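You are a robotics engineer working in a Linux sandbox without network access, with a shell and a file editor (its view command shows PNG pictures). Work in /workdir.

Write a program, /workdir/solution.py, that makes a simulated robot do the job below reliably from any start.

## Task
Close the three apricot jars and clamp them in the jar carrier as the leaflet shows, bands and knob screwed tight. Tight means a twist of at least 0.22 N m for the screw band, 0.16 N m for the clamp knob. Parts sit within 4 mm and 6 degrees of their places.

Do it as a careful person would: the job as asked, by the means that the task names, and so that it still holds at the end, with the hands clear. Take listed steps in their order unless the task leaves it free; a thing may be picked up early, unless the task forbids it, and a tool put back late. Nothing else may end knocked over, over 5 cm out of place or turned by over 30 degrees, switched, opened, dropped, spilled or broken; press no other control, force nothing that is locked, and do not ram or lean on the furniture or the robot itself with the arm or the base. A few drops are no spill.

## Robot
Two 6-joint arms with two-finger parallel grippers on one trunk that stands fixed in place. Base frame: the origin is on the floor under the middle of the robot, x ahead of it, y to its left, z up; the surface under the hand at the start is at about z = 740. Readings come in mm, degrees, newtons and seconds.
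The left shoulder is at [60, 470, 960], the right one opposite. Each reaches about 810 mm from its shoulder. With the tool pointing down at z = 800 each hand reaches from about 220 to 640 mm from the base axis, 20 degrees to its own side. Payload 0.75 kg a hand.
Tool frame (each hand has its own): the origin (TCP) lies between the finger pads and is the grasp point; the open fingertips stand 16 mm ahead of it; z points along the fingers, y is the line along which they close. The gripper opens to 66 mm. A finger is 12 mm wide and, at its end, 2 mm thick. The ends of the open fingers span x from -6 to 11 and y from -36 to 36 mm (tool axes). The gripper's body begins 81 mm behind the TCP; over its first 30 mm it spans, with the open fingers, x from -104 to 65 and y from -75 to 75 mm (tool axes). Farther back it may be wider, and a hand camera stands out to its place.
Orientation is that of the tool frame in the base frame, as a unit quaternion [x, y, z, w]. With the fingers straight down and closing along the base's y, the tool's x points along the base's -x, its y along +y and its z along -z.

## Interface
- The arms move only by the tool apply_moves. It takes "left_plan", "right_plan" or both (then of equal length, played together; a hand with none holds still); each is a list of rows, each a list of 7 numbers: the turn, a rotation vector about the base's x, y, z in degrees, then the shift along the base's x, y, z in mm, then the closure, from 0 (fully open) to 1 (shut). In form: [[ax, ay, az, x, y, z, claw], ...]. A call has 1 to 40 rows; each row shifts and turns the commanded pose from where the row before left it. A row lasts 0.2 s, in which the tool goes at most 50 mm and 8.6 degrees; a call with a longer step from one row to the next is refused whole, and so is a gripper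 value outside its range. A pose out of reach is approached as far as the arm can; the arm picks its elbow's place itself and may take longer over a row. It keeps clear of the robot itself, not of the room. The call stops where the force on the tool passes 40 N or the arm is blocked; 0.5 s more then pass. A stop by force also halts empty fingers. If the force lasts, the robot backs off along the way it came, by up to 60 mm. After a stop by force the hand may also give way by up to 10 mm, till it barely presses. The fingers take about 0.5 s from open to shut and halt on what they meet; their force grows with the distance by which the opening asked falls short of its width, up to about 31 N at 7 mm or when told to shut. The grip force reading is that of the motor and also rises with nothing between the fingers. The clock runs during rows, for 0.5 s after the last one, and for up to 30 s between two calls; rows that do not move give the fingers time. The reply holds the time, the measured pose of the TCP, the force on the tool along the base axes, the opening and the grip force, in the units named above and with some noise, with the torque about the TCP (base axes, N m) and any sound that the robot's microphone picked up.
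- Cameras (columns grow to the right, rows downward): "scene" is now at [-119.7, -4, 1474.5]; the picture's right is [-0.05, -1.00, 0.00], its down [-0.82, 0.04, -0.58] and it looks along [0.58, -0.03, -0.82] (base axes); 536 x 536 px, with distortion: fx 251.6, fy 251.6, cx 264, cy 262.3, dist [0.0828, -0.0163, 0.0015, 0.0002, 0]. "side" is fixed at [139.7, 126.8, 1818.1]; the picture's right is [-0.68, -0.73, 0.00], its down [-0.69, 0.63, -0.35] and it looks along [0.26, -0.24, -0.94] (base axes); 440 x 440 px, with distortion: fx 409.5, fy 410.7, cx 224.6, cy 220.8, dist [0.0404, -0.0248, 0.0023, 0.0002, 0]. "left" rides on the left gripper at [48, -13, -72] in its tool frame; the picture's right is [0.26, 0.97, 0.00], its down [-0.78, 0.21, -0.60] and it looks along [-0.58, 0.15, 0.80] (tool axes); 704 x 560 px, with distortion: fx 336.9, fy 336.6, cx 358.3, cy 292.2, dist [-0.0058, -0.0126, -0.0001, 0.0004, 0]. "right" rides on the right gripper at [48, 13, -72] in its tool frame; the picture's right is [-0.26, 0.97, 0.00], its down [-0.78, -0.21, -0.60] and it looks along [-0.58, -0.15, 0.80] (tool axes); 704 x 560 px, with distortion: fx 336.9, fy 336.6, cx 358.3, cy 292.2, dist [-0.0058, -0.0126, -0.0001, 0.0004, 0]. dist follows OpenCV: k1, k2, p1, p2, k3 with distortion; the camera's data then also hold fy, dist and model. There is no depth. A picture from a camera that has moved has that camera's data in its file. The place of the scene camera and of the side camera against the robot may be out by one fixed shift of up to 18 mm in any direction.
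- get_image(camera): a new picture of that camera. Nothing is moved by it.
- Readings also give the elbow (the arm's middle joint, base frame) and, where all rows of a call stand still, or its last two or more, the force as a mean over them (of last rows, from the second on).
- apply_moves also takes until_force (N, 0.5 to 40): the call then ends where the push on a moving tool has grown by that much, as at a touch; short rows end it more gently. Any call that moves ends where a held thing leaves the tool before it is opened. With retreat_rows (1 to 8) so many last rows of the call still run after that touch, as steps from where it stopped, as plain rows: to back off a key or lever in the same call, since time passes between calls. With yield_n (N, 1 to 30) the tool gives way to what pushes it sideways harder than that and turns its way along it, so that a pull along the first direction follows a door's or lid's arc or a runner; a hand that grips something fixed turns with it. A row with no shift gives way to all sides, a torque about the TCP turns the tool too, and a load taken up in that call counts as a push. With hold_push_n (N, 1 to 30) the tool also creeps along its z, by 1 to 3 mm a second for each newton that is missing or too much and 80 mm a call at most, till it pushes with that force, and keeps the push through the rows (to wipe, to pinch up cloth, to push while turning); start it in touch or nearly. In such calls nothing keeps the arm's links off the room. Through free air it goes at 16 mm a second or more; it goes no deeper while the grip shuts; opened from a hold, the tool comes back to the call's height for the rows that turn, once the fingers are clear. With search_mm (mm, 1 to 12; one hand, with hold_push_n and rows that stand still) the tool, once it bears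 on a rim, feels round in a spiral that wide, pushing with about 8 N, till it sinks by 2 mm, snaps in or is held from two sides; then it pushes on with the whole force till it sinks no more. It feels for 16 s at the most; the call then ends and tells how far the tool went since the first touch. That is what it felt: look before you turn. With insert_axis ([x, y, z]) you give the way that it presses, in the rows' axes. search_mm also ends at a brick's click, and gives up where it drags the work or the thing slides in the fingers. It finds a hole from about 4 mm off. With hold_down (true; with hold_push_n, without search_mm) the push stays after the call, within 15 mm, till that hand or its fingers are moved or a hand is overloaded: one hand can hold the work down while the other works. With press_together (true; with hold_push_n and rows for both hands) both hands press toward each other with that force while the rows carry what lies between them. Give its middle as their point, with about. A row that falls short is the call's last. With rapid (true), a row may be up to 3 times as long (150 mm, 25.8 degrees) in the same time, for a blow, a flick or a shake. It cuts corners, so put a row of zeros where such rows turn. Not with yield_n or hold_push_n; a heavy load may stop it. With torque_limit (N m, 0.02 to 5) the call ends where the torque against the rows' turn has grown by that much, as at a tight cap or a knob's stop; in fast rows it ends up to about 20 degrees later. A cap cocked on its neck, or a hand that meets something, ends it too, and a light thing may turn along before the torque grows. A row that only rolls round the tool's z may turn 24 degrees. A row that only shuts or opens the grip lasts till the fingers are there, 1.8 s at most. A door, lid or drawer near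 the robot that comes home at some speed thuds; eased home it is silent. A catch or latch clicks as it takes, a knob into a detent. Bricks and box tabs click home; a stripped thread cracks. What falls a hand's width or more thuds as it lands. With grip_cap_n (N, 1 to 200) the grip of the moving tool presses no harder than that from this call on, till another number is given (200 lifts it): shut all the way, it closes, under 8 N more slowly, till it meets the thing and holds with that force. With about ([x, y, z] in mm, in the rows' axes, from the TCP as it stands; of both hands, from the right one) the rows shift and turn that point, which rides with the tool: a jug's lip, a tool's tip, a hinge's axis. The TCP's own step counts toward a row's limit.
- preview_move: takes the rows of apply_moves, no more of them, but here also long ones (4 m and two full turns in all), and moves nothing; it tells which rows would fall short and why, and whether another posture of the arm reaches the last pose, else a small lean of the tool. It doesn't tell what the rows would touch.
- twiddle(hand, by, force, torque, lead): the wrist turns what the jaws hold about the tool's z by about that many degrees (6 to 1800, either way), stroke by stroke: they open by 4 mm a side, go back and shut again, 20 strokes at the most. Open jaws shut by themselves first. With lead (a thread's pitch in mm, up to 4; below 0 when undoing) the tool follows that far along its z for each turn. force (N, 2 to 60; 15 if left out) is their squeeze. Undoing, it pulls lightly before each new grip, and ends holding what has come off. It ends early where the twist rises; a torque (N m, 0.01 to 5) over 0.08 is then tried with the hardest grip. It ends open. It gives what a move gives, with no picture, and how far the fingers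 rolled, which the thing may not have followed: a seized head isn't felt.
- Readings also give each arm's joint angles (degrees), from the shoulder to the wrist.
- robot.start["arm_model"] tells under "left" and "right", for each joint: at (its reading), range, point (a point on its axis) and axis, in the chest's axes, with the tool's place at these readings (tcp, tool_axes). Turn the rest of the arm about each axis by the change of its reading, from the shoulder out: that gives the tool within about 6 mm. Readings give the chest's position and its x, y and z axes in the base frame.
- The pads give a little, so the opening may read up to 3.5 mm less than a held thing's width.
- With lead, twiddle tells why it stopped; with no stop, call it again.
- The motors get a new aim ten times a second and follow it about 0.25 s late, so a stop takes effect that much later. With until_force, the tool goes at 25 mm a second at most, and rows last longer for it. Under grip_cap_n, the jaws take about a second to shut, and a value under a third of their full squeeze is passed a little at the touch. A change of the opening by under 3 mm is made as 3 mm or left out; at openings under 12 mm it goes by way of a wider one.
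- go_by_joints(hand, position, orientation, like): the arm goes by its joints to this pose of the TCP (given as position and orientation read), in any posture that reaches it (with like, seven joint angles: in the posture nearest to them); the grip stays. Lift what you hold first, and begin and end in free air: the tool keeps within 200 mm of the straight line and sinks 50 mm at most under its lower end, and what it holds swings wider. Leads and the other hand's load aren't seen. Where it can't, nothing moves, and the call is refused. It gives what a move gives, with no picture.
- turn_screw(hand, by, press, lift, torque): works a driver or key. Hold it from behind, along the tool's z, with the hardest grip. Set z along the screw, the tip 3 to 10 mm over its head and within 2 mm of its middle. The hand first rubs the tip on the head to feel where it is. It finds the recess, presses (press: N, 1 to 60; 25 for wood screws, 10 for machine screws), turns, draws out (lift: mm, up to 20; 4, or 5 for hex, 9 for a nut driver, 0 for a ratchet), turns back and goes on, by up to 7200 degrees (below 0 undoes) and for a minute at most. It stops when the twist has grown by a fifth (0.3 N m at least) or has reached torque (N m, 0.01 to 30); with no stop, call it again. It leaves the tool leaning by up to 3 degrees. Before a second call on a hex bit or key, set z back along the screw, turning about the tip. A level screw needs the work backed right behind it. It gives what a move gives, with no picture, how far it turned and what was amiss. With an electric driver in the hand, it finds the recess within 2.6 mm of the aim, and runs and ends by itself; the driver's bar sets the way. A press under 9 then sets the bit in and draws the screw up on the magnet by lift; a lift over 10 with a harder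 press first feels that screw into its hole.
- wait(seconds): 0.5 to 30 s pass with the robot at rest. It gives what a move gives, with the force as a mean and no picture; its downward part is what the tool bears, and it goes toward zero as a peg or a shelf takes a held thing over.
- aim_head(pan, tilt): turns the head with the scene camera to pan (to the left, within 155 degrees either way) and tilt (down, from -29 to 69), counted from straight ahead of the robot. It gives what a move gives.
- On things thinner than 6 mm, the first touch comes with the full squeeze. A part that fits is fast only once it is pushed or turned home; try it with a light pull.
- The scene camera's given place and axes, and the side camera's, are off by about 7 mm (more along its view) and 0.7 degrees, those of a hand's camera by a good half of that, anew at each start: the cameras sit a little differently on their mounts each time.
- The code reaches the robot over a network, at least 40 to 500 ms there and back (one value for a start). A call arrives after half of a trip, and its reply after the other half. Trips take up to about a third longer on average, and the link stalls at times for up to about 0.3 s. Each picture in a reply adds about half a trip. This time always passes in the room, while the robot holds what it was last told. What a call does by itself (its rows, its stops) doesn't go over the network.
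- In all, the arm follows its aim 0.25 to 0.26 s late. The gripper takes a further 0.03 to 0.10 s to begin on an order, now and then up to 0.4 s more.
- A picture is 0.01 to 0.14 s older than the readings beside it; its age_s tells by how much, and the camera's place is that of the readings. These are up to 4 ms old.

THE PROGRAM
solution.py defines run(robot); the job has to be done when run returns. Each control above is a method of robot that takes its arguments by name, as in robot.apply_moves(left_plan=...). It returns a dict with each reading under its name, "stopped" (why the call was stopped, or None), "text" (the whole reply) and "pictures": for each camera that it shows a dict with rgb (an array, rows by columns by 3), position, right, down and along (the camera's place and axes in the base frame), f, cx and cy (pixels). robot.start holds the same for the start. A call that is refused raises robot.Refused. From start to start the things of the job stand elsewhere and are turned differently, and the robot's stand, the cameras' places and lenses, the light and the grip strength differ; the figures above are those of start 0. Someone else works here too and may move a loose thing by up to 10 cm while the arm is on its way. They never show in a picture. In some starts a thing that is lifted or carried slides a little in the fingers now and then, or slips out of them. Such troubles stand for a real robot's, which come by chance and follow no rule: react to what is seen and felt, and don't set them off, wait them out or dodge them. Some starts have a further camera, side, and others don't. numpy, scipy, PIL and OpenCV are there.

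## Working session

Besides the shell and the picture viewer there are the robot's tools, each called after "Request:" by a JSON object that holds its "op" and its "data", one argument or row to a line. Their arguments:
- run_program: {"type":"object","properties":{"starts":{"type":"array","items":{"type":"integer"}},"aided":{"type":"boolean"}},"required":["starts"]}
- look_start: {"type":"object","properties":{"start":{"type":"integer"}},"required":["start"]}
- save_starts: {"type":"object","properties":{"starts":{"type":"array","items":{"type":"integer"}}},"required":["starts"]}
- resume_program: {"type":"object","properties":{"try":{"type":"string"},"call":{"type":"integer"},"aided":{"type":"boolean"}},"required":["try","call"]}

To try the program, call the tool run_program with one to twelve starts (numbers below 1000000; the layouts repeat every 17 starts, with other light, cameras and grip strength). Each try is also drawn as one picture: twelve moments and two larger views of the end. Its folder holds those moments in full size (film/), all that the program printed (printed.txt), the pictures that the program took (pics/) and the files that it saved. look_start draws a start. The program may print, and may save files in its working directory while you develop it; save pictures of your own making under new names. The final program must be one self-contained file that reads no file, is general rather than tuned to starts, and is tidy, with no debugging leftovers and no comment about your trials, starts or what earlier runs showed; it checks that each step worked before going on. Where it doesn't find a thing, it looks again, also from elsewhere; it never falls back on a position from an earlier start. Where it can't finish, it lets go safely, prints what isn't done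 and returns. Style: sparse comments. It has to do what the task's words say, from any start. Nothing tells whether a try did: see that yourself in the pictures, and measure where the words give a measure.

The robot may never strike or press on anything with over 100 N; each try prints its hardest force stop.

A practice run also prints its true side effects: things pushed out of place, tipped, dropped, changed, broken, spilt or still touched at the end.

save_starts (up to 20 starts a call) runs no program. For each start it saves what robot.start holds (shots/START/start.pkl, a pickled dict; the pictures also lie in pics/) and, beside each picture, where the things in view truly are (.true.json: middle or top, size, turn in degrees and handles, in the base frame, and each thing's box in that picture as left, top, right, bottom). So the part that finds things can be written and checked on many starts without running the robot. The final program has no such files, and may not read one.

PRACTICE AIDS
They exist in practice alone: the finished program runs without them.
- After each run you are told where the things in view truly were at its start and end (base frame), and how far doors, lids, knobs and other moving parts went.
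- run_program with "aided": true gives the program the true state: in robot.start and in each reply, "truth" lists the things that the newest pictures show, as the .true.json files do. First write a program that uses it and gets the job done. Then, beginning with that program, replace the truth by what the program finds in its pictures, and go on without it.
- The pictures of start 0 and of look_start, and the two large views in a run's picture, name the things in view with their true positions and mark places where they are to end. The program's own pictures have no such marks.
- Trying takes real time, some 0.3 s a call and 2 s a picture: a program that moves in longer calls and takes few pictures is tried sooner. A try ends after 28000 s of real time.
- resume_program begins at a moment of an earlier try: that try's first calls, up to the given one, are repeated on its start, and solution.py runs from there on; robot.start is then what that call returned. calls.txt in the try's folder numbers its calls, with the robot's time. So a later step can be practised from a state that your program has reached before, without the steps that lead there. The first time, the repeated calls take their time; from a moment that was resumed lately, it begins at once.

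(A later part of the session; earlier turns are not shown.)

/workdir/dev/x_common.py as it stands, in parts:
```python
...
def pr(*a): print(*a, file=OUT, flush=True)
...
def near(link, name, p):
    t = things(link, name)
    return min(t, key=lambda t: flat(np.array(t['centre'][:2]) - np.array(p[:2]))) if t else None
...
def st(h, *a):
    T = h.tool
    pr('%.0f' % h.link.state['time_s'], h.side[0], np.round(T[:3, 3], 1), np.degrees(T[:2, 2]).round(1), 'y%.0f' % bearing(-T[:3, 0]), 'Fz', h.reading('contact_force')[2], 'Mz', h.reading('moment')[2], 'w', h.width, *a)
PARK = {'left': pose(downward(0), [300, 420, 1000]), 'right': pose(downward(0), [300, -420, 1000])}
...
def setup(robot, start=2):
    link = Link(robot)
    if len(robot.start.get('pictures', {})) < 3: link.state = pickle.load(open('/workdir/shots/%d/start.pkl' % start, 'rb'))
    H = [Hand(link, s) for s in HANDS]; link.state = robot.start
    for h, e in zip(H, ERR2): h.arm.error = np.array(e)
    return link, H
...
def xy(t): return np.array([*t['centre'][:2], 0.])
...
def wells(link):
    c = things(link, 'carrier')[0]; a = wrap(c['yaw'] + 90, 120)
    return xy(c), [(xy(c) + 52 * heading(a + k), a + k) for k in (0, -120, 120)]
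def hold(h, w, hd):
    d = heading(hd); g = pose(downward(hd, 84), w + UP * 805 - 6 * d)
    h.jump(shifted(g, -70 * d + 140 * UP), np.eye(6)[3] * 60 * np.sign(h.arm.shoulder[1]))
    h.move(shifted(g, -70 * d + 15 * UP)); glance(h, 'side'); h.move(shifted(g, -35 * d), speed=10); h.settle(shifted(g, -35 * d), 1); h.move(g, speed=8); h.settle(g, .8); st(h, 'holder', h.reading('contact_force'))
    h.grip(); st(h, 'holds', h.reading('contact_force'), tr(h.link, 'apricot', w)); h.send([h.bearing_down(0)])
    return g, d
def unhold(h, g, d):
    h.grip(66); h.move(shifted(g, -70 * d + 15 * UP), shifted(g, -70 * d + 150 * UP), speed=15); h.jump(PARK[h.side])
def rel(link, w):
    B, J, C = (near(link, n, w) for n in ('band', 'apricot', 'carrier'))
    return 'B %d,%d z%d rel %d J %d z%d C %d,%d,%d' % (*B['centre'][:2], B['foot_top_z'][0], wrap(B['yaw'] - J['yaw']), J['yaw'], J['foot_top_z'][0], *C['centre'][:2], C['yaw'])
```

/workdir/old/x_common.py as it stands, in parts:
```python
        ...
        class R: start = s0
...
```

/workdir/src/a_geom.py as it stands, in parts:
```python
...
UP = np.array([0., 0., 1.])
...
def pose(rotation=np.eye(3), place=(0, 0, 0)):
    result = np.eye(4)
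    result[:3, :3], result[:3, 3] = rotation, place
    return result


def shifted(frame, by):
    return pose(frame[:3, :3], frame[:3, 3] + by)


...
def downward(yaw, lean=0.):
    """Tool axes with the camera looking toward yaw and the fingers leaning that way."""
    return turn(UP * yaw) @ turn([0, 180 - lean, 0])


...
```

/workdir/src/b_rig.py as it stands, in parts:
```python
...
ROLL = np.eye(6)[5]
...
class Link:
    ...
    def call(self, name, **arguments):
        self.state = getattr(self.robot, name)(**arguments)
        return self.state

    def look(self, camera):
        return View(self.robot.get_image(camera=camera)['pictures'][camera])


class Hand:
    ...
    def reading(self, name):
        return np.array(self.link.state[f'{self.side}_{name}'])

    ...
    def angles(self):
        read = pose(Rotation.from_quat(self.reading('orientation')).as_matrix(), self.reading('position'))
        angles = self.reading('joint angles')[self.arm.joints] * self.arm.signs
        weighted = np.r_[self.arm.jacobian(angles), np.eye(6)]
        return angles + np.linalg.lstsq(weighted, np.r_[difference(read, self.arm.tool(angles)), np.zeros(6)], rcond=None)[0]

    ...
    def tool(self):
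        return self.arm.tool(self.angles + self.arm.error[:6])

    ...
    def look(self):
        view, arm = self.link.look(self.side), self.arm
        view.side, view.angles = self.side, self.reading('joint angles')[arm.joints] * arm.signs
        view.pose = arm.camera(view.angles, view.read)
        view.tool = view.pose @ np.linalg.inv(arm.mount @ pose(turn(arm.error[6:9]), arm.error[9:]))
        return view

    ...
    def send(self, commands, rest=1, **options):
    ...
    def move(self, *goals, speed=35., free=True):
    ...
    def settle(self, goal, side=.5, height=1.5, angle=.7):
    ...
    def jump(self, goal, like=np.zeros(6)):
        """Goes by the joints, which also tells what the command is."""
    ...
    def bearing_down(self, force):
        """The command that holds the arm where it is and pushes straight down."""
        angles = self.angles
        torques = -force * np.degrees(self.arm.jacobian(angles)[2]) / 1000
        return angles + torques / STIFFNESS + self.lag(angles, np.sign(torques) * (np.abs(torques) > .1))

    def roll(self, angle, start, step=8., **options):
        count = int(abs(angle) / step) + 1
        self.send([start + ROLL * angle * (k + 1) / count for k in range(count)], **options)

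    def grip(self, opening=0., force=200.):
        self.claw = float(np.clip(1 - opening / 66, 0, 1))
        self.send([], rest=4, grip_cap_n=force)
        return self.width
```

```bash
cd /workdir; cat runs/019_start2/out.txt | cut -c1-170
```

```text
535 l [277.   53.9 805.1] [  5.4 -56.7] y-84 Fz 0.0 Mz -0.07 w 65.8 holder [0.4 0.7 0. ]
537 l [277.7  53.5 805.2] [  5.7 -56.7] y-84 Fz -0.5 Mz -0.09 w 55.2 holds [ 1.1 -0.3 -0.5] apri 277,47 y-87 t0 z748-838
555 r [278.7  47.7 853.7] [0.3 0.2] y176 Fz 0.3 Mz 0.05 w 52.1 shut B 278,48 z834 rel -39 J -87 z748 C 304,3,-89
557 r [278.7  47.8 853.3] [0.3 0.2] y154 Fz 11.1 Mz 0.06 w 52.1 lag 0.23 B 278,48 z834 rel -61 J -87 z748 C 304,3,-89 []
559 r [278.5  47.8 853.1] [0.4 0.2] y132 Fz 10.3 Mz 0.05 w 52.1 lag 0.52 B 278,47 z834 rel -83 J -87 z748 C 304,3,-89 []
561 r [278.5  47.7 852.8] [0.3 0.1] y111 Fz 6.7 Mz 0.1 w 52.1 lag 0.76 B 277,47 z833 rel -104 J -87 z748 C 304,3,-89 []
562 r [278.7  47.7 852.5] [ 0.4 -0.1] y88 Fz 7.1 Mz 0.03 w 52.1 lag 0.24 B 277,47 z833 rel -127 J -87 z748 C 304,3,-89 []
564 r [279.1  47.5 852.2] [ 0.3 -0. ] y66 Fz 8.8 Mz 0.06 w 52.1 lag 0.49 B 277,47 z833 rel -149 J -87 z748 C 304,3,-89 []
567 r [279.   47.5 852.3] [ 0.3 -0.1] y66 Fz -2.6 Mz 0.03 w 61.9 open B 277,47 z833 rel -149 J -87 z748 C 304,3,-89
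571 r [279.3  47.9 853.5] [0.4 0. ] y176 Fz 0.8 Mz -0.04 w 61.9 back
573 r [278.8  47.9 853.3] [-0.2  0.2] y176 Fz 2.2 Mz -0.01 w 52.3 shut B 279,48 z833 rel -150 J -87 z748 C 304,3,-89
575 r [278.8  48.4 853. ] [-0.   0.2] y154 Fz 10.1 Mz 0.04 w 52.3 lag 0.37 B 278,48 z833 rel -171 J -87 z748 C 304,3,-89 []
577 r [278.5  48.7 853.2] [-0.   0.3] y132 Fz 10.5 Mz 0.0 w 52.3 lag 0.44 B 278,48 z832 rel 167 J -87 z748 C 304,3,-89 []
579 r [278.5  48.7 852.9] [-0.   0.1] y110 Fz 5.6 Mz 0.07 w 52.3 lag 0.64 B 278,47 z832 rel 145 J -87 z748 C 304,3,-89 []
580 r [278.9  48.5 852.3] [-0.  0.] y88 Fz 6.1 Mz 0.09 w 52.3 lag 0.61 B 277,47 z832 rel 123 J -87 z748 C 304,3,-89 []
582 r [279.7  48.1 852.1] [-0.1  0. ] y66 Fz 4.2 Mz 0.04 w 52.3 lag 0.66 B 277,47 z832 rel 101 J -87 z748 C 304,3,-89 []
585 r [279.8  48.1 852.2] [-0.  0.] y66 Fz -0.7 Mz 0.02 w 62.4 open B 277,47 z832 rel 100 J -87 z748 C 304,3,-89
589 r [279.5  48.1 852.8] [-0.1 -0. ] y176 Fz -1.4 Mz -0.02 w 62.4 back
597 r [279.5  47.9 854.5] [0.2 0.3] y176 Fz 2.8 Mz 0.02 w 52.6 shut B 279,48 z832 rel 100 J -87 z748 C 304,3,-89
598 r [279.5  47.7 854.3] [0.2 0.4] y173 Fz 12.3 Mz 0.03 w 52.6 lag 0.36 B 279,48 z832 rel 97 J -87 z748 C 304,3,-89 []
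600 r [279.3  47.7 854.1] [0.1 0.2] y170 Fz 13.2 Mz 0.05 w 52.6 lag 0.47 B 279,48 z832 rel 94 J -87 z748 C 304,3,-89 []
601 r [279.3  47.7 854.1] [0.2 0.2] y167 Fz 14.0 Mz 0.02 w 52.6 lag 0.42 B 279,48 z832 rel 91 J -87 z748 C 304,3,-89 []
602 r [279.4  47.6 854.1] [0.2 0.3] y164 Fz 12.7 Mz -0.01 w 52.6 lag 0.37 B 279,48 z831 rel 88 J -87 z748 C 304,3,-89 []
604 r [279.   47.5 854. ] [0.1 0.1] y161 Fz 5.3 Mz 0.1 w 52.6 lag 0.40 B 278,48 z831 rel 85 J -87 z748 C 304,3,-89 []
605 r [279.   47.6 854. ] [0.1 0.1] y158 Fz 10.6 Mz 0.02 w 52.6 lag 0.55 B 278,48 z831 rel 82 J -87 z748 C 304,3,-89 []
606 r [279.1  47.7 854.1] [0.2 0.1] y155 Fz 11.2 Mz 0.04 w 52.6 lag 0.58 B 278,47 z831 rel 79 J -87 z748 C 304,3,-89 []
608 r [279.1  47.7 854.1] [0.2 0.2] y152 Fz 10.9 Mz 0.04 w 52.6 lag 0.41 B 278,47 z831 rel 76 J -87 z748 C 304,3,-89 []
609 r [279.1  47.7 854.1] [0.3 0.2] y149 Fz 10.5 Mz 0.01 w 52.6 lag 0.68 B 278,47 z831 rel 73 J -87 z748 C 304,3,-89 []
610 r [279.2  47.7 854. ] [0.2 0.2] y146 Fz 11.3 Mz 0.01 w 52.6 lag 0.39 B 278,47 z831 rel 70 J -87 z748 C 304,3,-89 []
612 r [279.2  47.7 854. ] [0.1 0.3] y143 Fz 9.2 Mz 0.05 w 52.6 lag 0.74 B 278,47 z831 rel 67 J -87 z748 C 304,3,-89 []
613 r [279.3  47.7 853.9] [0.2 0.3] y140 Fz 11.0 Mz 0.01 w 52.6 lag 0.29 B 278,47 z831 rel 64 J -87 z748 C 304,3,-89 []
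614 r [278.8  47.6 853.9] [0.2 0.1] y137 Fz 5.0 Mz 0.07 w 52.6 lag 0.55 B 278,47 z831 rel 61 J -87 z748 C 304,3,-89 []
616 r [278.8  47.6 853.9] [0.2 0.2] y134 Fz 11.2 Mz 0.01 w 52.6 lag 0.14 B 278,47 z831 rel 58 J -87 z748 C 304,3,-89 []
617 r [278.9  47.6 853.8] [0.1 0.2] y131 Fz 8.6 Mz 0.08 w 52.6 lag 0.66 B 278,47 z831 rel 55 J -87 z748 C 304,3,-89 []
618 r [279.   47.7 853.8] [0.1 0.3] y128 Fz 9.8 Mz 0.01 w 52.6 lag 0.33 B 278,47 z831 rel 52 J -87 z748 C 304,3,-89 []
620 r [278.9  47.7 853.7] [0.3 0.2] y125 Fz 12.3 Mz 0.06 w 52.6 lag 0.51 B 278,47 z831 rel 49 J -87 z748 C 304,3,-89 []
621 r [279.   47.7 853.7] [0.2 0.3] y122 Fz 5.6 Mz 0.02 w 52.6 lag 0.37 B 278,47 z831 rel 46 J -87 z748 C 304,3,-89 []
622 r [279.   47.7 853.7] [0.3 0.2] y119 Fz 10.9 Mz 0.1 w 52.6 lag 0.50 B 278,47 z831 rel 43 J -87 z748 C 304,3,-89 []
624 r [279.   47.7 853.7] [0.3 0.2] y116 Fz 10.5 Mz 0.01 w 52.6 lag 0.71 B 278,47 z831 rel 40 J -87 z748 C 304,3,-89 []
625 r [279.1  47.8 853.6] [0.2 0.2] y113 Fz 11.4 Mz 0.02 w 52.6 lag 0.40 B 278,47 z831 rel 37 J -87 z748 C 304,3,-89 []
626 r [279.1  47.8 853.6] [0.2 0.2] y110 Fz 10.3 Mz 0.05 w 52.6 lag 0.38 B 278,47 z831 rel 34 J -87 z748 C 304,3,-89 []
628 r [279.2  47.7 853.3] [0.2 0.1] y107 Fz 10.5 Mz 0.04 w 52.6 lag 0.30 B 278,47 z831 rel 31 J -87 z748 C 304,3,-89 []
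629 r [279.1  47.7 853.3] [0.3 0.1] y104 Fz 8.7 Mz 0.07 w 52.6 lag 0.33 B 278,47 z831 rel 28 J -87 z748 C 304,3,-89 []
630 r [279.1  47.7 853.3] [0.2 0.1] y102 Fz 6.3 Mz 0.11 w 52.6 lag 0.82 B 278,47 z831 rel 25 J -87 z748 C 304,3,-89 []
632 r [279.2  47.7 853.3] [0.3 0.1] y98 Fz 8.8 Mz 0.02 w 52.6 lag 0.44 B 278,47 z831 rel 22 J -87 z748 C 304,3,-89 []
633 r [279.2  47.7 853.2] [0.3 0.1] y95 Fz 7.6 Mz 0.04 w 52.6 lag 0.40 B 278,47 z831 rel 19 J -87 z748 C 304,3,-89 []
634 r [279.2  47.6 853.2] [0.3 0.1] y92 Fz 11.1 Mz 0.05 w 52.6 lag 0.60 B 278,47 z831 rel 16 J -87 z748 C 304,3,-89 []
635 r [279.2  47.6 853.1] [0.3 0.1] y89 Fz 7.5 Mz 0.08 w 52.6 lag 0.53 B 278,47 z831 rel 13 J -87 z748 C 304,3,-89 []
637 r [279.   47.5 853.1] [0.3 0. ] y86 Fz 9.8 Mz 0.02 w 52.6 lag 0.37 B 277,47 z831 rel 10 J -87 z748 C 304,3,-89 []
638 r [278.9  47.5 853. ] [0.2 0. ] y83 Fz 8.1 Mz 0.04 w 52.6 lag 0.57 B 277,47 z831 rel 7 J -87 z748 C 304,3,-89 []
639 r [279.   47.5 853. ] [0.3 0.1] y80 Fz 9.6 Mz 0.06 w 52.6 lag 0.19 B 277,47 z831 rel 4 J -87 z748 C 304,3,-89 []
641 r [279.1  47.4 853. ] [0.2 0.1] y77 Fz 7.8 Mz 0.06 w 52.6 lag 0.67 B 277,47 z831 rel 1 J -87 z748 C 304,3,-89 []
642 r [279.   47.4 852.9] [0.3 0.1] y74 Fz 9.9 Mz -0.01 w 52.6 lag 0.22 B 277,47 z831 rel -2 J -87 z748 C 304,3,-89 []
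643 r [279.2  47.4 852.9] [0.2 0.1] y71 Fz 7.3 Mz 0.08 w 52.6 lag 0.74 B 277,47 z830 rel -5 J -87 z748 C 304,3,-89 []
645 r [279.2  47.4 852.8] [0.3 0.1] y68 Fz 10.3 Mz 0.02 w 52.6 lag 0.33 B 277,47 z830 rel -8 J -87 z748 C 304,3,-89 []
646 r [279.3  47.3 852.8] [0.3 0.1] y65 Fz 7.5 Mz 0.07 w 52.6 lag 0.67 B 277,47 z830 rel -11 J -87 z748 C 304,3,-89 []
649 r [279.2  47.4 853. ] [0.3 0.1] y65 Fz -2.2 Mz 0.01 w 62.6 open B 277,47 z830 rel -11 J -87 z748 C 304,3,-89
```

```bash
cd /workdir; ls; ls dev src runs old; cat dev/mk.sh; cat src/a_geom.py
```

```text
dev
old
pics
runs
shots
solution.py
src
start0
tmp
dev:
b2.py
base.py
coll.py
kin.py
lay.py
mk.sh
mont.py
t1.py
t2.py
t3.py
t4.py
t5.py
t6.py
t7.py
t8.py
t9.py
vis.py
x1.py
x2.py
x3.py
x4.py
x5.py
x6.py
x_common.py

old:
src1
x_common.py

runs:
002_start0
003_start12
003_start2
003_start9
004_start2
005_start2
006_start2
007_start2
008_start2
009_start2
010_start2
011_start2
011_start5
012_start2
012_start5
013_start2
014_start2
015_start2
016_start2
017_start2
018_start2
019_start2

src:
a_geom.py
b_rig.py
mk () 
{ 
    cat src/a_geom.py src/b_rig.py dev/x_common.py "$1" > solution.py
}
import cv2
import numpy as np
from scipy import ndimage
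from scipy.optimize import least_squares
from scipy.spatial import cKDTree
from scipy.spatial.transform import Rotation

HANDS = ('left', 'right')
UP = np.array([0., 0., 1.])
FLOOR_Z = 7.      # heights are over the table, lengths in mm
WELL_OFFSET = 52.


def turn(vector):
    return Rotation.from_rotvec(vector, degrees=True).as_matrix()


def turn_of(matrix):
    return Rotation.from_matrix(matrix).as_rotvec(degrees=True)


def pose(rotation=np.eye(3), place=(0, 0, 0)):
    result = np.eye(4)
    result[:3, :3], result[:3, 3] = rotation, place
    return result


def shifted(frame, by):
    return pose(frame[:3, :3], frame[:3, 3] + by)


def difference(frame, other):
    return np.r_[(frame - other)[:3, 3], turn_of(frame[:3, :3] @ other[:3, :3].T)]


def apply(frame, points):
    return np.asarray(points, float) @ frame[:3, :3].T + frame[:3, 3]


def heading(angle):
    angle = np.radians(angle)
    return np.stack([np.cos(angle), np.sin(angle), 0 * angle], -1)


def bearing(vector):
    return np.degrees(np.arctan2(vector[1], vector[0]))


def wrap(angle, period=360.):
    return (angle + period / 2) % period - period / 2


def flat(vector):
    return np.linalg.norm(np.asarray(vector)[..., :2], axis=-1)


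def downward(yaw, lean=0.):
    """Tool axes with the camera looking toward yaw and the fingers leaning that way."""
    return turn(UP * yaw) @ turn([0, 180 - lean, 0])


class Arm:
    """An arm's kinematics, with joint angles counted about +z and +y, and its calibrated errors."""

    def __init__(self, start, side):
        model = start['arm_model'][side]
        self.joints = [j for j, axis in enumerate(model['axis']) if any(axis)]
        at, limits, points, axes = (np.array(model[key], float)[self.joints] for key in ('at', 'range', 'point', 'axis'))
        self.signs = np.where([1, 0, 0, 1, 0, 1], np.sign(axes[0, 2]), 1)
        self.low, self.high = limits.T + [[7], [-7]]
        self.shoulder = points[1] + start['chest position']
        upper = points[2] - points[1]
        self.kink = bearing([upper[2], upper @ heading(at[0] * self.signs[0])]) - at[1]
        self.upper, self.fore, self.hand = np.linalg.norm([upper, points[4] - points[2], model['tcp'] - points[4]], axis=1)
        read = pose(Rotation.from_quat(start[side + '_orientation']).as_matrix(), start[side + '_position'])
        self.mount = np.linalg.inv(read) @ camera_pose(start['pictures'][side])
        self.error = np.zeros(12)

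    def tool(self, angles):
        swing, lift, bend = angles[:3]
        forearm = Rotation.from_euler('ZY', [swing, lift + bend], degrees=True)
        axes = (forearm * Rotation.from_euler('ZYZ', angles[3:], degrees=True)).as_matrix()
        slope = np.radians(lift + self.kink)
        elbow = self.shoulder + self.upper * (np.sin(slope) * heading(swing) + np.cos(slope) * UP)
        return pose(axes, elbow + self.fore * forearm.apply(UP) + self.hand * axes[:, 2])

    def jacobian(self, angles):
        """The tool's shift and turn for a degree of each joint."""
        tool = self.tool(angles)
        return np.array([difference(self.tool(angles + nudge), tool) for nudge in .01 * np.eye(6)]).T / .01

    def stretch(self, goal):
        return np.linalg.norm(goal[:3, 3] - self.hand * goal[:3, 2] - self.shoulder)

    def solve(self, goal, like=np.zeros(6)):
        wrist, span = goal[:3, 3] - self.hand * goal[:3, 2] - self.shoulder, self.stretch(goal)
        swing, slope = bearing(wrist), bearing([wrist[2], flat(wrist)])
        above, below = (np.degrees(np.arccos(np.clip((near ** 2 + span ** 2 - far ** 2) / (2 * near * span), -1, 1)))
                        for near, far in ((self.upper, self.fore), (self.fore, self.upper)))
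        local = Rotation.from_euler('ZY', [swing, slope + below], degrees=True).as_matrix().T @ goal[:3, :3]
        twist = like[3] + wrap(bearing(local[:, 2]) - like[3], 180)
        local = turn(-UP * twist) @ local
        return np.array([swing, slope - above - self.kink, above + below + self.kink, twist,
                         bearing([local[2, 2], local[0, 2]]), bearing([local[1, 1], local[1, 0]])])

    def reaches(self, goal, like=np.zeros(6), limit=590):
        angles = self.solve(goal, like)
        return self.stretch(goal) < limit and np.all((self.low < angles) & (angles < self.high))

    def camera(self, angles, read, error=None):
        """The true pose of the hand's camera, from the pose that is read."""
        error = self.error if error is None else error
        bend = self.tool(angles + error[:6]) @ np.linalg.inv(self.tool(angles))
        return bend @ read @ pose(turn(error[6:9]), error[9:])


def camera_pose(picture):
    axes = np.array([picture['right'], picture['down'], picture['along']], float).T
    return pose(Rotation.from_matrix(axes).as_matrix(), picture['position'])


class View:
    """A picture with its lens and the pose of its camera."""

    def __init__(self, picture):
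        self.rgb = np.asarray(picture['rgb'])
        self.read = self.pose = camera_pose(picture)
        self.lens = np.array([[picture['f'], 0, picture['cx']],
                              [0, picture.get('fy', picture['f']), picture['cy']], [0, 0, 1.]])
        self.dist = np.array(picture.get('dist', np.zeros(5)), float)

    def project(self, points, frame=None):
        frame = self.pose if frame is None else frame
        local = (np.asarray(points, float) - frame[:3, 3]) @ frame[:3, :3]
        x, y = np.moveaxis(np.clip(local[..., :2] / np.maximum(local[..., 2:], 1), -1.6, 1.6), -1, 0)
        k1, k2, p1, p2, k3 = self.dist
        r = x * x + y * y
        gain = 1 + r * (k1 + r * (k2 + r * k3))
        bent = np.stack([x * gain + 2 * p1 * x * y + p2 * (r + 2 * x * x),
                         y * gain + 2 * p2 * x * y + p1 * (r + 2 * y * y)], -1)
        return bent * np.diag(self.lens)[:2] + self.lens[:2, 2]

    def on_plane(self, pixels, z):
        rays = cv2.undistortPoints(np.asarray(pixels, float).reshape(-1, 1, 2), self.lens, self.dist)[:, 0]
        rays = np.c_[rays, np.ones(len(rays))] @ self.pose[:3, :3].T
        return self.pose[:3, 3] + rays * ((z - self.pose[2, 3]) / np.minimum(rays[:, 2:], -1e-3))


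WELLS = WELL_OFFSET * heading(np.array([0., 120, 240]))
DOTS = np.vstack([well + np.vstack([np.zeros(3), 10 * heading(np.arange(30., 360, 60)),
                                    20 * heading(np.arange(0., 360, 30))]) for well in WELLS])


def dark_spots(view):
    grey = cv2.GaussianBlur(view.rgb.astype(np.float32).mean(2), (0, 0), .7)
    around = cv2.morphologyEx(grey, cv2.MORPH_CLOSE, cv2.getStructuringElement(cv2.MORPH_ELLIPSE, (17, 17)))
    depth = (around - grey) / (around + 8)
    weight = np.maximum(depth - np.maximum(.15, .55 * cv2.dilate(depth, np.ones((7, 7)))), 0)
    count, labels, stats, _ = cv2.connectedComponentsWithStats((weight > 0).astype(np.uint8), connectivity=4)
    width, height, area = stats[:, 2:].T
    round_ones = np.flatnonzero((area >= 4) & (area < 250) & (area > .45 * width * height)
                                & (np.maximum(width, height) < 3 * np.minimum(width, height)))
    return np.array(ndimage.center_of_mass(weight, labels, round_ones)).reshape(-1, 2)[:, ::-1]


def match_dots(view, middle, table):
    """The dots in the floors of the wells: their numbers and pixels, and the carrier's pose as this view gives it."""
    pixels = dark_spots(view)
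    if len(pixels) < 25:
        return None
    spots = view.on_plane(pixels, table + FLOOR_Z)[:, :2]
    near = flat(spots - middle[:2]) < 150
    pixels, spots = pixels[near], spots[near]
    gaps = flat(spots[:, None] - spots)
    votes = 2 * (np.abs(gaps - 10) < 1.5).sum(1) + (np.abs(gaps - 20) < 2).sum(1) - 2 * (np.abs(gaps - 16) < 2).sum(1)
    centres = spots[np.argsort(-votes)[:8]] @ [1, 1j]
    model, tree, best = DOTS[:, :2] @ [1, 1j], cKDTree(spots), []
    for first in centres:
        for second in centres:
            scale = (second - first) / (model[19] - model[0])
            if not .85 < abs(scale) < 1.15:
                continue
            guess = first + scale * (model - model[0])
            guess = np.c_[guess.real, guess.imag]
            for slack in (3.5, 2.5, 1.):
                gap, nearest = tree.query(guess)
                found = np.flatnonzero(gap < slack)
                warp = cv2.findHomography(DOTS[found, :2], spots[nearest[found]])[0] if len(found) >= 20 else None
                if warp is None:
                    break
                guess = cv2.perspectiveTransform(DOTS[None, :, :2], warp)[0]
            else:
                if len(found) > len(best) and np.bincount(found // 19, minlength=3).min() >= 3:
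                    best, seen, wells = found, pixels[nearest[found]], guess[::19]
    if len(best) < 28:
        return None
    return best, seen, np.r_[wells.mean(0), bearing(wells[0] - wells.mean(0))]


ERROR_SPREAD = np.array([1, .4, .4, 2.5, 1.5, 1.5, .6, .6, .6, 4, 4, 4.])


def calibrate(arms, sightings, stands, table):
    """Fits both arms' errors, the table's height and the carrier's poses (x, y, yaw) to all dots seen."""
    def misses(x):
        errors = dict(zip(HANDS, x[:24].reshape(2, 12)))
        result = [(x[:24] / np.tile(ERROR_SPREAD, 2)), [(x[24] - table) / 3]]
        for view, stand, numbers, pixels in sightings:
            px, py, yaw = x[25 + 3 * stand:28 + 3 * stand]
            dots = apply(pose(turn(UP * yaw), [px, py, x[24] + FLOOR_Z]), DOTS[numbers])
            frame = arms[view.hand].camera(view.angles, view.read, errors[view.hand])
            result.append((view.project(dots, frame) - pixels).ravel() / .6)
        return np.concatenate(result)

    first = np.r_[arms['left'].error, arms['right'].error, table, np.ravel(stands)]
    fit = least_squares(misses, first, loss='soft_l1', f_scale=2., x_scale='jac', max_nfev=30)
    arms['left'].error, arms['right'].error = fit.x[:24].reshape(2, 12)
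    return list(fit.x[25:].reshape(-1, 3)), fit.x[24], .6 * np.sqrt(np.mean(fit.fun[25:] ** 2))
```

```bash
cd /workdir; cat src/b_rig.py; cat dev/x_common.py; cat dev/x5.py; cat dev/x6.py
```

```text
STIFFNESS = np.array([.75, 4.6, 4., 1.36, .65, .18])    # N m a degree
ROLL = np.eye(6)[5]


class Trouble(Exception):
    """A step did not work."""


class Link:
    """The robot and its newest readings."""

    def __init__(self, robot):
        self.robot, self.state = robot, robot.start

    def call(self, name, **arguments):
        self.state = getattr(self.robot, name)(**arguments)
        return self.state

    def look(self, camera):
        return View(self.robot.get_image(camera=camera)['pictures'][camera])


class Hand:
    """An arm that is moved and read in true coordinates.

    Its soft joints come to rest short of their command, by an amount that depends on the way
    they last turned. The command is tracked here and leads each joint by that amount.
    """

    def __init__(self, link, side):
        self.link, self.side = link, side
        self.arm = Arm(link.state, side)
        self.claw = 0.
        self.command = self.angles
        self.sag = np.zeros(6)

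    def reading(self, name):
        return np.array(self.link.state[f'{self.side}_{name}'])

    @property
    def angles(self):
        read = pose(Rotation.from_quat(self.reading('orientation')).as_matrix(), self.reading('position'))
        angles = self.reading('joint angles')[self.arm.joints] * self.arm.signs
        weighted = np.r_[self.arm.jacobian(angles), np.eye(6)]
        return angles + np.linalg.lstsq(weighted, np.r_[difference(read, self.arm.tool(angles)), np.zeros(6)], rcond=None)[0]

    @property
    def tool(self):
        return self.arm.tool(self.angles + self.arm.error[:6])

    @property
    def width(self):
        return float(self.reading('gripper_width'))

    def look(self):
        view, arm = self.link.look(self.side), self.arm
        view.side, view.angles = self.side, self.reading('joint angles')[arm.joints] * arm.signs
        view.pose = arm.camera(view.angles, view.read)
        view.tool = view.pose @ np.linalg.inv(arm.mount @ pose(turn(arm.error[6:9]), arm.error[9:]))
        return view

    def lag(self, angles, way):
        """How far the command leads joints that turn down (-1), stand (0) or turn up (1)."""
        lever = np.sin(np.radians([angles[1] + self.arm.kink, angles[1] + angles[2]])) @ [.76, .52]
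        middle = np.array([0, -.1 - 1.08 * lever, -.47, 0, 0, 0]) + self.sag
        return middle + way * np.array([.12, .1 + .78 * lever, .39, .18, .17, .19])

    def send(self, commands, rest=1, **options):
        rows, last = [], self.arm.tool(self.command)
        for command in commands:
            aim = self.arm.tool(command)
            step = np.r_[turn_of(aim[:3, :3] @ last[:3, :3].T), (aim - last)[:3, 3]]
            count = int(max(np.linalg.norm(step[:3]) / 8.4, np.linalg.norm(step[3:]) / 48)) + 1
            rows += [[*map(float, step / count), self.claw]] * count
            last, self.command = aim, command
        rows += [[0.] * 6 + [self.claw]] * rest
        for first in range(0, len(rows), 40):
            stopped = self.link.call('apply_moves', **{self.side + '_plan': rows[first:first + 40]}, **options)['stopped']
            if stopped:
                self.command = self.angles + self.lag(self.angles, 0)
                raise Trouble(f'the {self.side} arm was stopped: {stopped}')

    def path(self, start, goal, speed):
        """True joint angles along an arc about the shoulder, with a gentle start and end."""
        arm = self.arm
        end = arm.solve(goal, start)
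        ends = np.array([arm.tool(start)[:3, 3], goal[:3, 3]]) - arm.shoulder
        polar = np.c_[bearing(ends.T), flat(ends), ends[:, 2]]
        count = int(max(np.linalg.norm(ends[1] - ends[0]) / speed, np.abs(end - start).max() / 6)) + 1
        for part in np.arange(1, count + 1) / count:
            part = (part + part * part * (3 - 2 * part)) / 2
            like, (azimuth, radius, height) = start + part * (end - start), polar[0] + part * (polar[1] - polar[0])
            between = pose(arm.tool(like)[:3, :3], arm.shoulder + radius * heading(azimuth) + height * UP)
            yield arm.solve(between, like) if arm.stretch(between) < 597 else like

    def move(self, *goals, speed=35., free=True):
        offsets, commands, way = self.arm.error[:6], [], np.zeros(6)
        last = self.angles + offsets
        for goal in goals:
            if not self.arm.reaches(goal, last, 599):
                raise Trouble(f'the {self.side} arm does not reach {goal[:3, 3].round()}')
            for angles in self.path(last, goal, speed):
                way = np.where(np.abs(angles - last) > .03, np.sign(angles - last), way)
                commands.append(angles - offsets + self.lag(angles, way))
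                last = angles
        self.send(commands)
        if free:
            self.sag += .5 * np.clip(last - offsets - self.angles, -.8, .8) * np.abs(way)

    def nudge(self, goal, free=True):
        """A small step; shoulder and elbow, which stick, are left standing where the other joints will do."""
        start = self.angles
        angles = start + self.arm.error[:6]
        weights = np.array([1, 1, .5, 1.2, 1.2, .5])
        jacobian = weights[:, None] * self.arm.jacobian(angles)
        miss, options = weights * difference(goal, self.arm.tool(angles)), []
        for shoulder, elbow in ((0, 0), (1, 0), (1, 1)):
            step = np.linalg.lstsq(jacobian * [1, shoulder, elbow, 1, 1, 1], miss, rcond=None)[0]
            options.append((np.sum((jacobian @ step - miss) ** 2) + .3 * shoulder + .5 * elbow, list(step)))
        step = np.array(min(options)[1])
        way = np.sign(step) * (np.abs(step) > .03)
        self.send([start + step + self.lag(angles, way)])
        if free:
            self.sag += .25 * np.clip(start + step - self.angles, -.8, .8) * np.abs(way)

    def miss(self, goal):
        return difference(goal, self.tool)

    def settle(self, goal, side=.5, height=1.5, angle=.7):
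        for count in range(12):
            miss = self.miss(goal)
            if flat(miss) < side and abs(miss[2]) < height and np.linalg.norm(miss[3:]) < angle:
                return count
            if np.abs(miss).max() > 6:
                self.move(goal, speed=12.)
            else:
                self.nudge(goal)

    def jump(self, goal, like=np.zeros(6)):
        """Goes by the joints, which also tells what the command is."""
        angles = self.arm.solve(goal, like) - self.arm.error[:6]
        self.sag[:] = 0
        command = angles + self.lag(angles, np.sign(angles - self.angles))
        aim = self.arm.tool(command)
        self.link.call('go_by_joints', hand=self.side, position=aim[:3, 3].tolist(),
                       orientation=Rotation.from_matrix(aim[:3, :3]).as_quat().tolist(),
                       like=np.insert(command * self.arm.signs, 2, 0).tolist())
        self.command = command

    def bearing_down(self, force):
        """The command that holds the arm where it is and pushes straight down."""
        angles = self.angles
        torques = -force * np.degrees(self.arm.jacobian(angles)[2]) / 1000
        return angles + torques / STIFFNESS + self.lag(angles, np.sign(torques) * (np.abs(torques) > .1))

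    def roll(self, angle, start, step=8., **options):
        count = int(abs(angle) / step) + 1
        self.send([start + ROLL * angle * (k + 1) / count for k in range(count)], **options)

    def grip(self, opening=0., force=200.):
        self.claw = float(np.clip(1 - opening / 66, 0, 1))
        self.send([], rest=4, grip_cap_n=force)
        return self.width

import pickle
np.set_printoptions(precision=2, suppress=True, linewidth=200)
OUT = open('out.txt', 'w')
def pr(*a): print(*a, file=OUT, flush=True)
def things(link, name): return [t for t in link.state['truth'] if name in t['name']]
def near(link, name, p):
    t = things(link, name)
    return min(t, key=lambda t: flat(np.array(t['centre'][:2]) - np.array(p[:2]))) if t else None
def tr(link, name, p):
    t = near(link, name, p); return '%s %d,%d y%d t%d z%d-%d' % (name[:4], *t['centre'][:2], t['yaw'], t['tilt'], *t['foot_top_z']) if t else '-'
def st(h, *a):
    T = h.tool
    pr('%.0f' % h.link.state['time_s'], h.side[0], np.round(T[:3, 3], 1), np.degrees(T[:2, 2]).round(1), 'y%.0f' % bearing(-T[:3, 0]), 'Fz', h.reading('contact_force')[2], 'Mz', h.reading('moment')[2], 'w', h.width, *a)
PARK = {'left': pose(downward(0), [300, 420, 1000]), 'right': pose(downward(0), [300, -420, 1000])}
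ERR2 = [[1.2032213205469882, -0.35291534459403423, 0.036373068601964396, -3.586345693462221, -0.20652849949798452, -0.8284979075465004, -0.3990908584073367, 0.40445391608508213, -0.0942945523236166, 2.9821715784298117, 0.050201002301966446, -2.9820901952500836], [-0.8863993545916458, 0.08215621634287035, -0.21617690538978024, 1.7320071296356998, 0.76934397767613, 0.5146593836385585, -0.2110863342276494, 0.16785559754078058, 0.20647076100845596, -3.7045715948939333, 0.8762897785258799, 1.892131687913655]]
def setup(robot, start=2):
    link = Link(robot)
    if len(robot.start.get('pictures', {})) < 3: link.state = pickle.load(open('/workdir/shots/%d/start.pkl' % start, 'rb'))
    H = [Hand(link, s) for s in HANDS]; link.state = robot.start
    for h, e in zip(H, ERR2): h.arm.error = np.array(e)
    return link, H
STATION = np.array([305., 0, 0])
def xy(t): return np.array([*t['centre'][:2], 0.])
def glance(h, tag):
    v = h.look(); SHOTS.append((tag, dict(v.__dict__), h.width, h.link.state.get('truth'))); pickle.dump(SHOTS, open('shots.pkl', 'wb'))
SHOTS = []
def vertical(h, p, z, yaws=None):
    az = bearing(p - h.arm.shoulder)
    yaw = az if yaws is None else min(yaws, key=lambda y: abs(wrap(y - az)))
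    return pose(downward(yaw), p + UP * z)
def lower(h, goal, dz=3.5, log=None):
    stuck = 0
    while stuck < 2:
        z = h.tool[2, 3]
        if z < goal[2, 3] + 1: return True
        g = goal.copy(); g[2, 3] = max(goal[2, 3] - 1, z - dz) - 2.5 * stuck
        h.nudge(g, free=False)
        stuck = stuck + 1 if z - h.tool[2, 3] < .8 else 0
        if log: st(h, log())
    return False
def pick(h, name, p, z, opening=66, R=None, up=60):
    link = h.link; p = xy(near(link, name, p))
    g = vertical(h, p, z) if R is None else pose(R, p + UP * z)
    high = g.copy(); high[2, 3] = 945 if h.arm.stretch(shifted(g, UP * (945 - z))) < 592 else 880
    h.move(high); h.grip(opening); h.move(shifted(g, UP * up)); glance(h, 'hover ' + name)
    p = xy(near(link, name, p)); g[:2, 3] = p[:2]
    h.move(shifted(g, UP * 25), speed=15); h.settle(shifted(g, UP * 25), 1); h.move(g, speed=8); h.settle(g, .8); h.grip(); st(h, 'got', tr(link, name, p)); glance(h, 'got ' + name)
    h.move(shifted(g, UP * 30), high, speed=20)
    return g
def bring(h, name, p, z, to, lean, opening=66):
    p = np.array([*p[:2], 0.]); to = np.array([*to[:2], 0.])
    pick(h, name, p, z, opening, downward(bearing(p - h.arm.shoulder), lean))
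    g = pose(downward(bearing(to - h.arm.shoulder), lean), to + UP * z)
    h.move(shifted(g, UP * 120), shifted(g, UP * 12), speed=25); lower(h, shifted(g, -UP)); h.grip(opening); h.move(shifted(g, UP * 130)); st(h, 'brought', tr(h.link, name, to))
def wiggle(h, a=6, dz=3):
    c = h.command; d = h.arm.solve(shifted(h.arm.tool(c), -UP * dz), c) - c
    h.send([c + d * k / 4 + np.eye(6)[5] * a * s for k, s in ((1, 1), (2, 0), (3, -1), (4, 0))])
def insert(h, name, w, foot, yaws, gap, log=False, release=66, shift=35):
    link = h.link; g = vertical(h, w, 945, yaws); fwd = -g[:3, 0]
    h.move(g); t = near(link, name, h.tool[:3, 3]); off = np.array([*t['centre'][:2], t['foot_top_z'][0]]) - h.tool[:3, 3]
    peek = shifted(g, fwd * shift); peek[2, 3] = 885 - off[2]
    if h.arm.reaches(peek, limit=597): h.move(peek); glance(h, 'peek ' + name); h.move(g)
    g[:3, 3] = w + UP * foot - off
    h.move(shifted(g, UP * (gap + 12)), speed=20); h.settle(shifted(g, UP * (gap + 5))); glance(h, 'over ' + name)
    t = near(link, name, h.tool[:3, 3]); L = lambda: tr(link, name, w)
    ok = lower(h, g, log=L if log else None); st(h, 'low', ok, off, L())
    for i in range(4):
        if h.tool[2, 3] < g[2, 3] + 1.5: break
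        wiggle(h); st(h, 'wig', L())
    h.nudge(h.tool); h.grip(release); h.move(shifted(g, UP * 15), shifted(g, UP * 70), speed=15); glance(h, 'done ' + name); st(h, 'done', L(), tr(link, 'carrier', w))
    g[2, 3] = 945; h.move(g)
def wells(link):
    c = things(link, 'carrier')[0]; a = wrap(c['yaw'] + 90, 120)
    return xy(c), [(xy(c) + 52 * heading(a + k), a + k) for k in (0, -120, 120)]
def hold(h, w, hd):
    d = heading(hd); g = pose(downward(hd, 84), w + UP * 805 - 6 * d)
    h.jump(shifted(g, -70 * d + 140 * UP), np.eye(6)[3] * 60 * np.sign(h.arm.shoulder[1]))
    h.move(shifted(g, -70 * d + 15 * UP)); glance(h, 'side'); h.move(shifted(g, -35 * d), speed=10); h.settle(shifted(g, -35 * d), 1); h.move(g, speed=8); h.settle(g, .8); st(h, 'holder', h.reading('contact_force'))
    h.grip(); st(h, 'holds', h.reading('contact_force'), tr(h.link, 'apricot', w)); h.send([h.bearing_down(0)])
    return g, d
def unhold(h, g, d):
    h.grip(66); h.move(shifted(g, -70 * d + 15 * UP), shifted(g, -70 * d + 150 * UP), speed=15); h.jump(PARK[h.side])
def rel(link, w):
    B, J, C = (near(link, n, w) for n in ('band', 'apricot', 'carrier'))
    return 'B %d,%d z%d rel %d J %d z%d C %d,%d,%d' % (*B['centre'][:2], B['foot_top_z'][0], wrap(B['yaw'] - J['yaw']), J['yaw'], J['foot_top_z'][0], *C['centre'][:2], C['yaw'])
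def run(robot):
    link, (L, R) = setup(robot)
    for h in (L, R): h.jump(PARK[h.side])
    R.move(pose(downward(50), [330, -60, 1000])); link.call('wait', seconds=2)
    c, W = wells(link); h = R; turnby = -W[0][1]
    az = bearing(c - h.arm.shoulder)
    pick(h, 'carrier', c, 858, 30, downward(az - turnby / 2), 50)
    g = pose(downward(az + turnby / 2), STATION + UP * 858)
    h.move(shifted(g, UP * 60), shifted(g, UP * 12), speed=20); h.settle(shifted(g, UP * 8)); lower(h, shifted(g, -UP * 3)); h.grip(30); h.move(shifted(g, UP * 90)); st(h, tr(link, 'carrier', c))
    h.move(PARK['right']); h.grip(66)
    for k, p in enumerate(([416, 312], [520, 368], [558, 253])):
        pick(L, 'apricot', p, 806, up=75)
        c, W = wells(link); w, a = W[k]
        insert(L, 'apricot', w, 748, (a + 180, a), 16, release=66)
    L.move(PARK['left'])
    bring(R, 'lid', [655, -175], 760, [420, -170], 35)
    for k, p in enumerate(([302, -317], [456, -439], [420, -170])):
        pick(R, 'lid', p, 760.5)
        c, W = wells(link); w, a = W[k]
        insert(R, 'lid', xy(near(link, 'apricot', w)), 832, (a + 180, a), 6, release=56)
    bring(R, 'band', [724, -322], 760, [420, -400], 35)
    for k, p in enumerate(([539, -178], [457, -276], [420, -400])):
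        pick(R, 'band', p, 760)
        c, W = wells(link); w, a = W[k]
        insert(R, 'band', xy(near(link, 'lid', w)), 834, (a + 180, a), 11, release=63)
    R.move(PARK['right'])
def run(robot):
    link, (L, R) = setup(robot)
    for h in (L, R): h.jump(PARK[h.side])
    R.move(pose(downward(50), [330, -60, 1000])); link.call('wait', seconds=1)
    c, W = wells(link); w, a = W[2]; w = xy(near(link, 'band', w)); top = R
    g, d = hold(L, w, -85)
    G = pose(downward(a + 55), w + UP * 854 + [1, 1, 0])
    top.move(shifted(G, UP * 60)); top.settle(shifted(G, UP * 25))
    for k in range(3):
        top.settle(G); top.grip(); st(top, 'shut', rel(link, w)); c0 = top.bearing_down(3); q0 = top.angles[5]
        done = 0
        while done < 110:
            s = 22 if k < 2 else 3
            top.roll(s, c0 + ROLL * done, rest=2); done += s
            lag = top.command[5] - top.angles[5]
            st(top, 'lag %.2f' % lag, rel(link, w), [l for l in link.state['text'].split('\n') if 'sound' in l or 'crack' in l or 'heard' in l])
            if top.reading('moment')[2] > 1.3: break
        top.send([top.bearing_down(0)]); top.grip(62); st(top, 'open', rel(link, w)); 
        if k < 2: top.roll(-done, top.bearing_down(0)); st(top, 'back')
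    top.move(shifted(top.tool, UP * 60)); unhold(L, g, d); top.look()
```

```bash
cd /workdir; cat > dev/x7.py <<'EOF'
def sounds(link): return [l for l in link.state['text'].split('\n') if 'sound' in l or 'crack' in l or 'heard' in l or 'icro' in l]
def run(robot):
    link, (L, R) = setup(robot)
    for h in (L, R): h.jump(PARK[h.side])
    R.move(pose(downward(50), [330, -60, 1000])); link.call('wait', seconds=1)
    c, W = wells(link); w, a = W[2]; w = xy(near(link, 'band', w)); top = R
    g, d = hold(L, w, -85)
    G = pose(downward(a + 55), w + UP * 854 + [1, 1, 0])
    top.move(shifted(G, UP * 60)); top.settle(shifted(G, UP * 25)); tight = False
    for k in range(8):
        top.settle(G); top.grip(); st(top, 'shut', rel(link, w)); c0 = top.bearing_down(3); q0 = top.angles[5]
        done = 0; lag = 0
        while done < 110:
            s = 110 if k < 2 else 10 if lag < 1.2 else 2
            top.roll(s, c0 + ROLL * done, rest=2); done += s
            lag = top.command[5] - top.angles[5]
            if k >= 2: pr(done, 'lag %.2f' % lag, 'Mz', top.reading('moment')[2], 'z%.1f' % top.tool[2, 3], rel(link, w), sounds(link))
            if lag > 7 or sounds(link): tight = True; break
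        top.send([top.bearing_down(0)]); top.grip(62); st(top, 'open', rel(link, w)); 
        if tight: break
        top.roll(-done, top.bearing_down(0))
    pr(link.state['text'])
    top.move(shifted(top.tool, UP * 60)); unhold(L, g, d); top.look()
EOF
. dev/mk.sh; mk dev/x7.py
```

```text
(no output)
```

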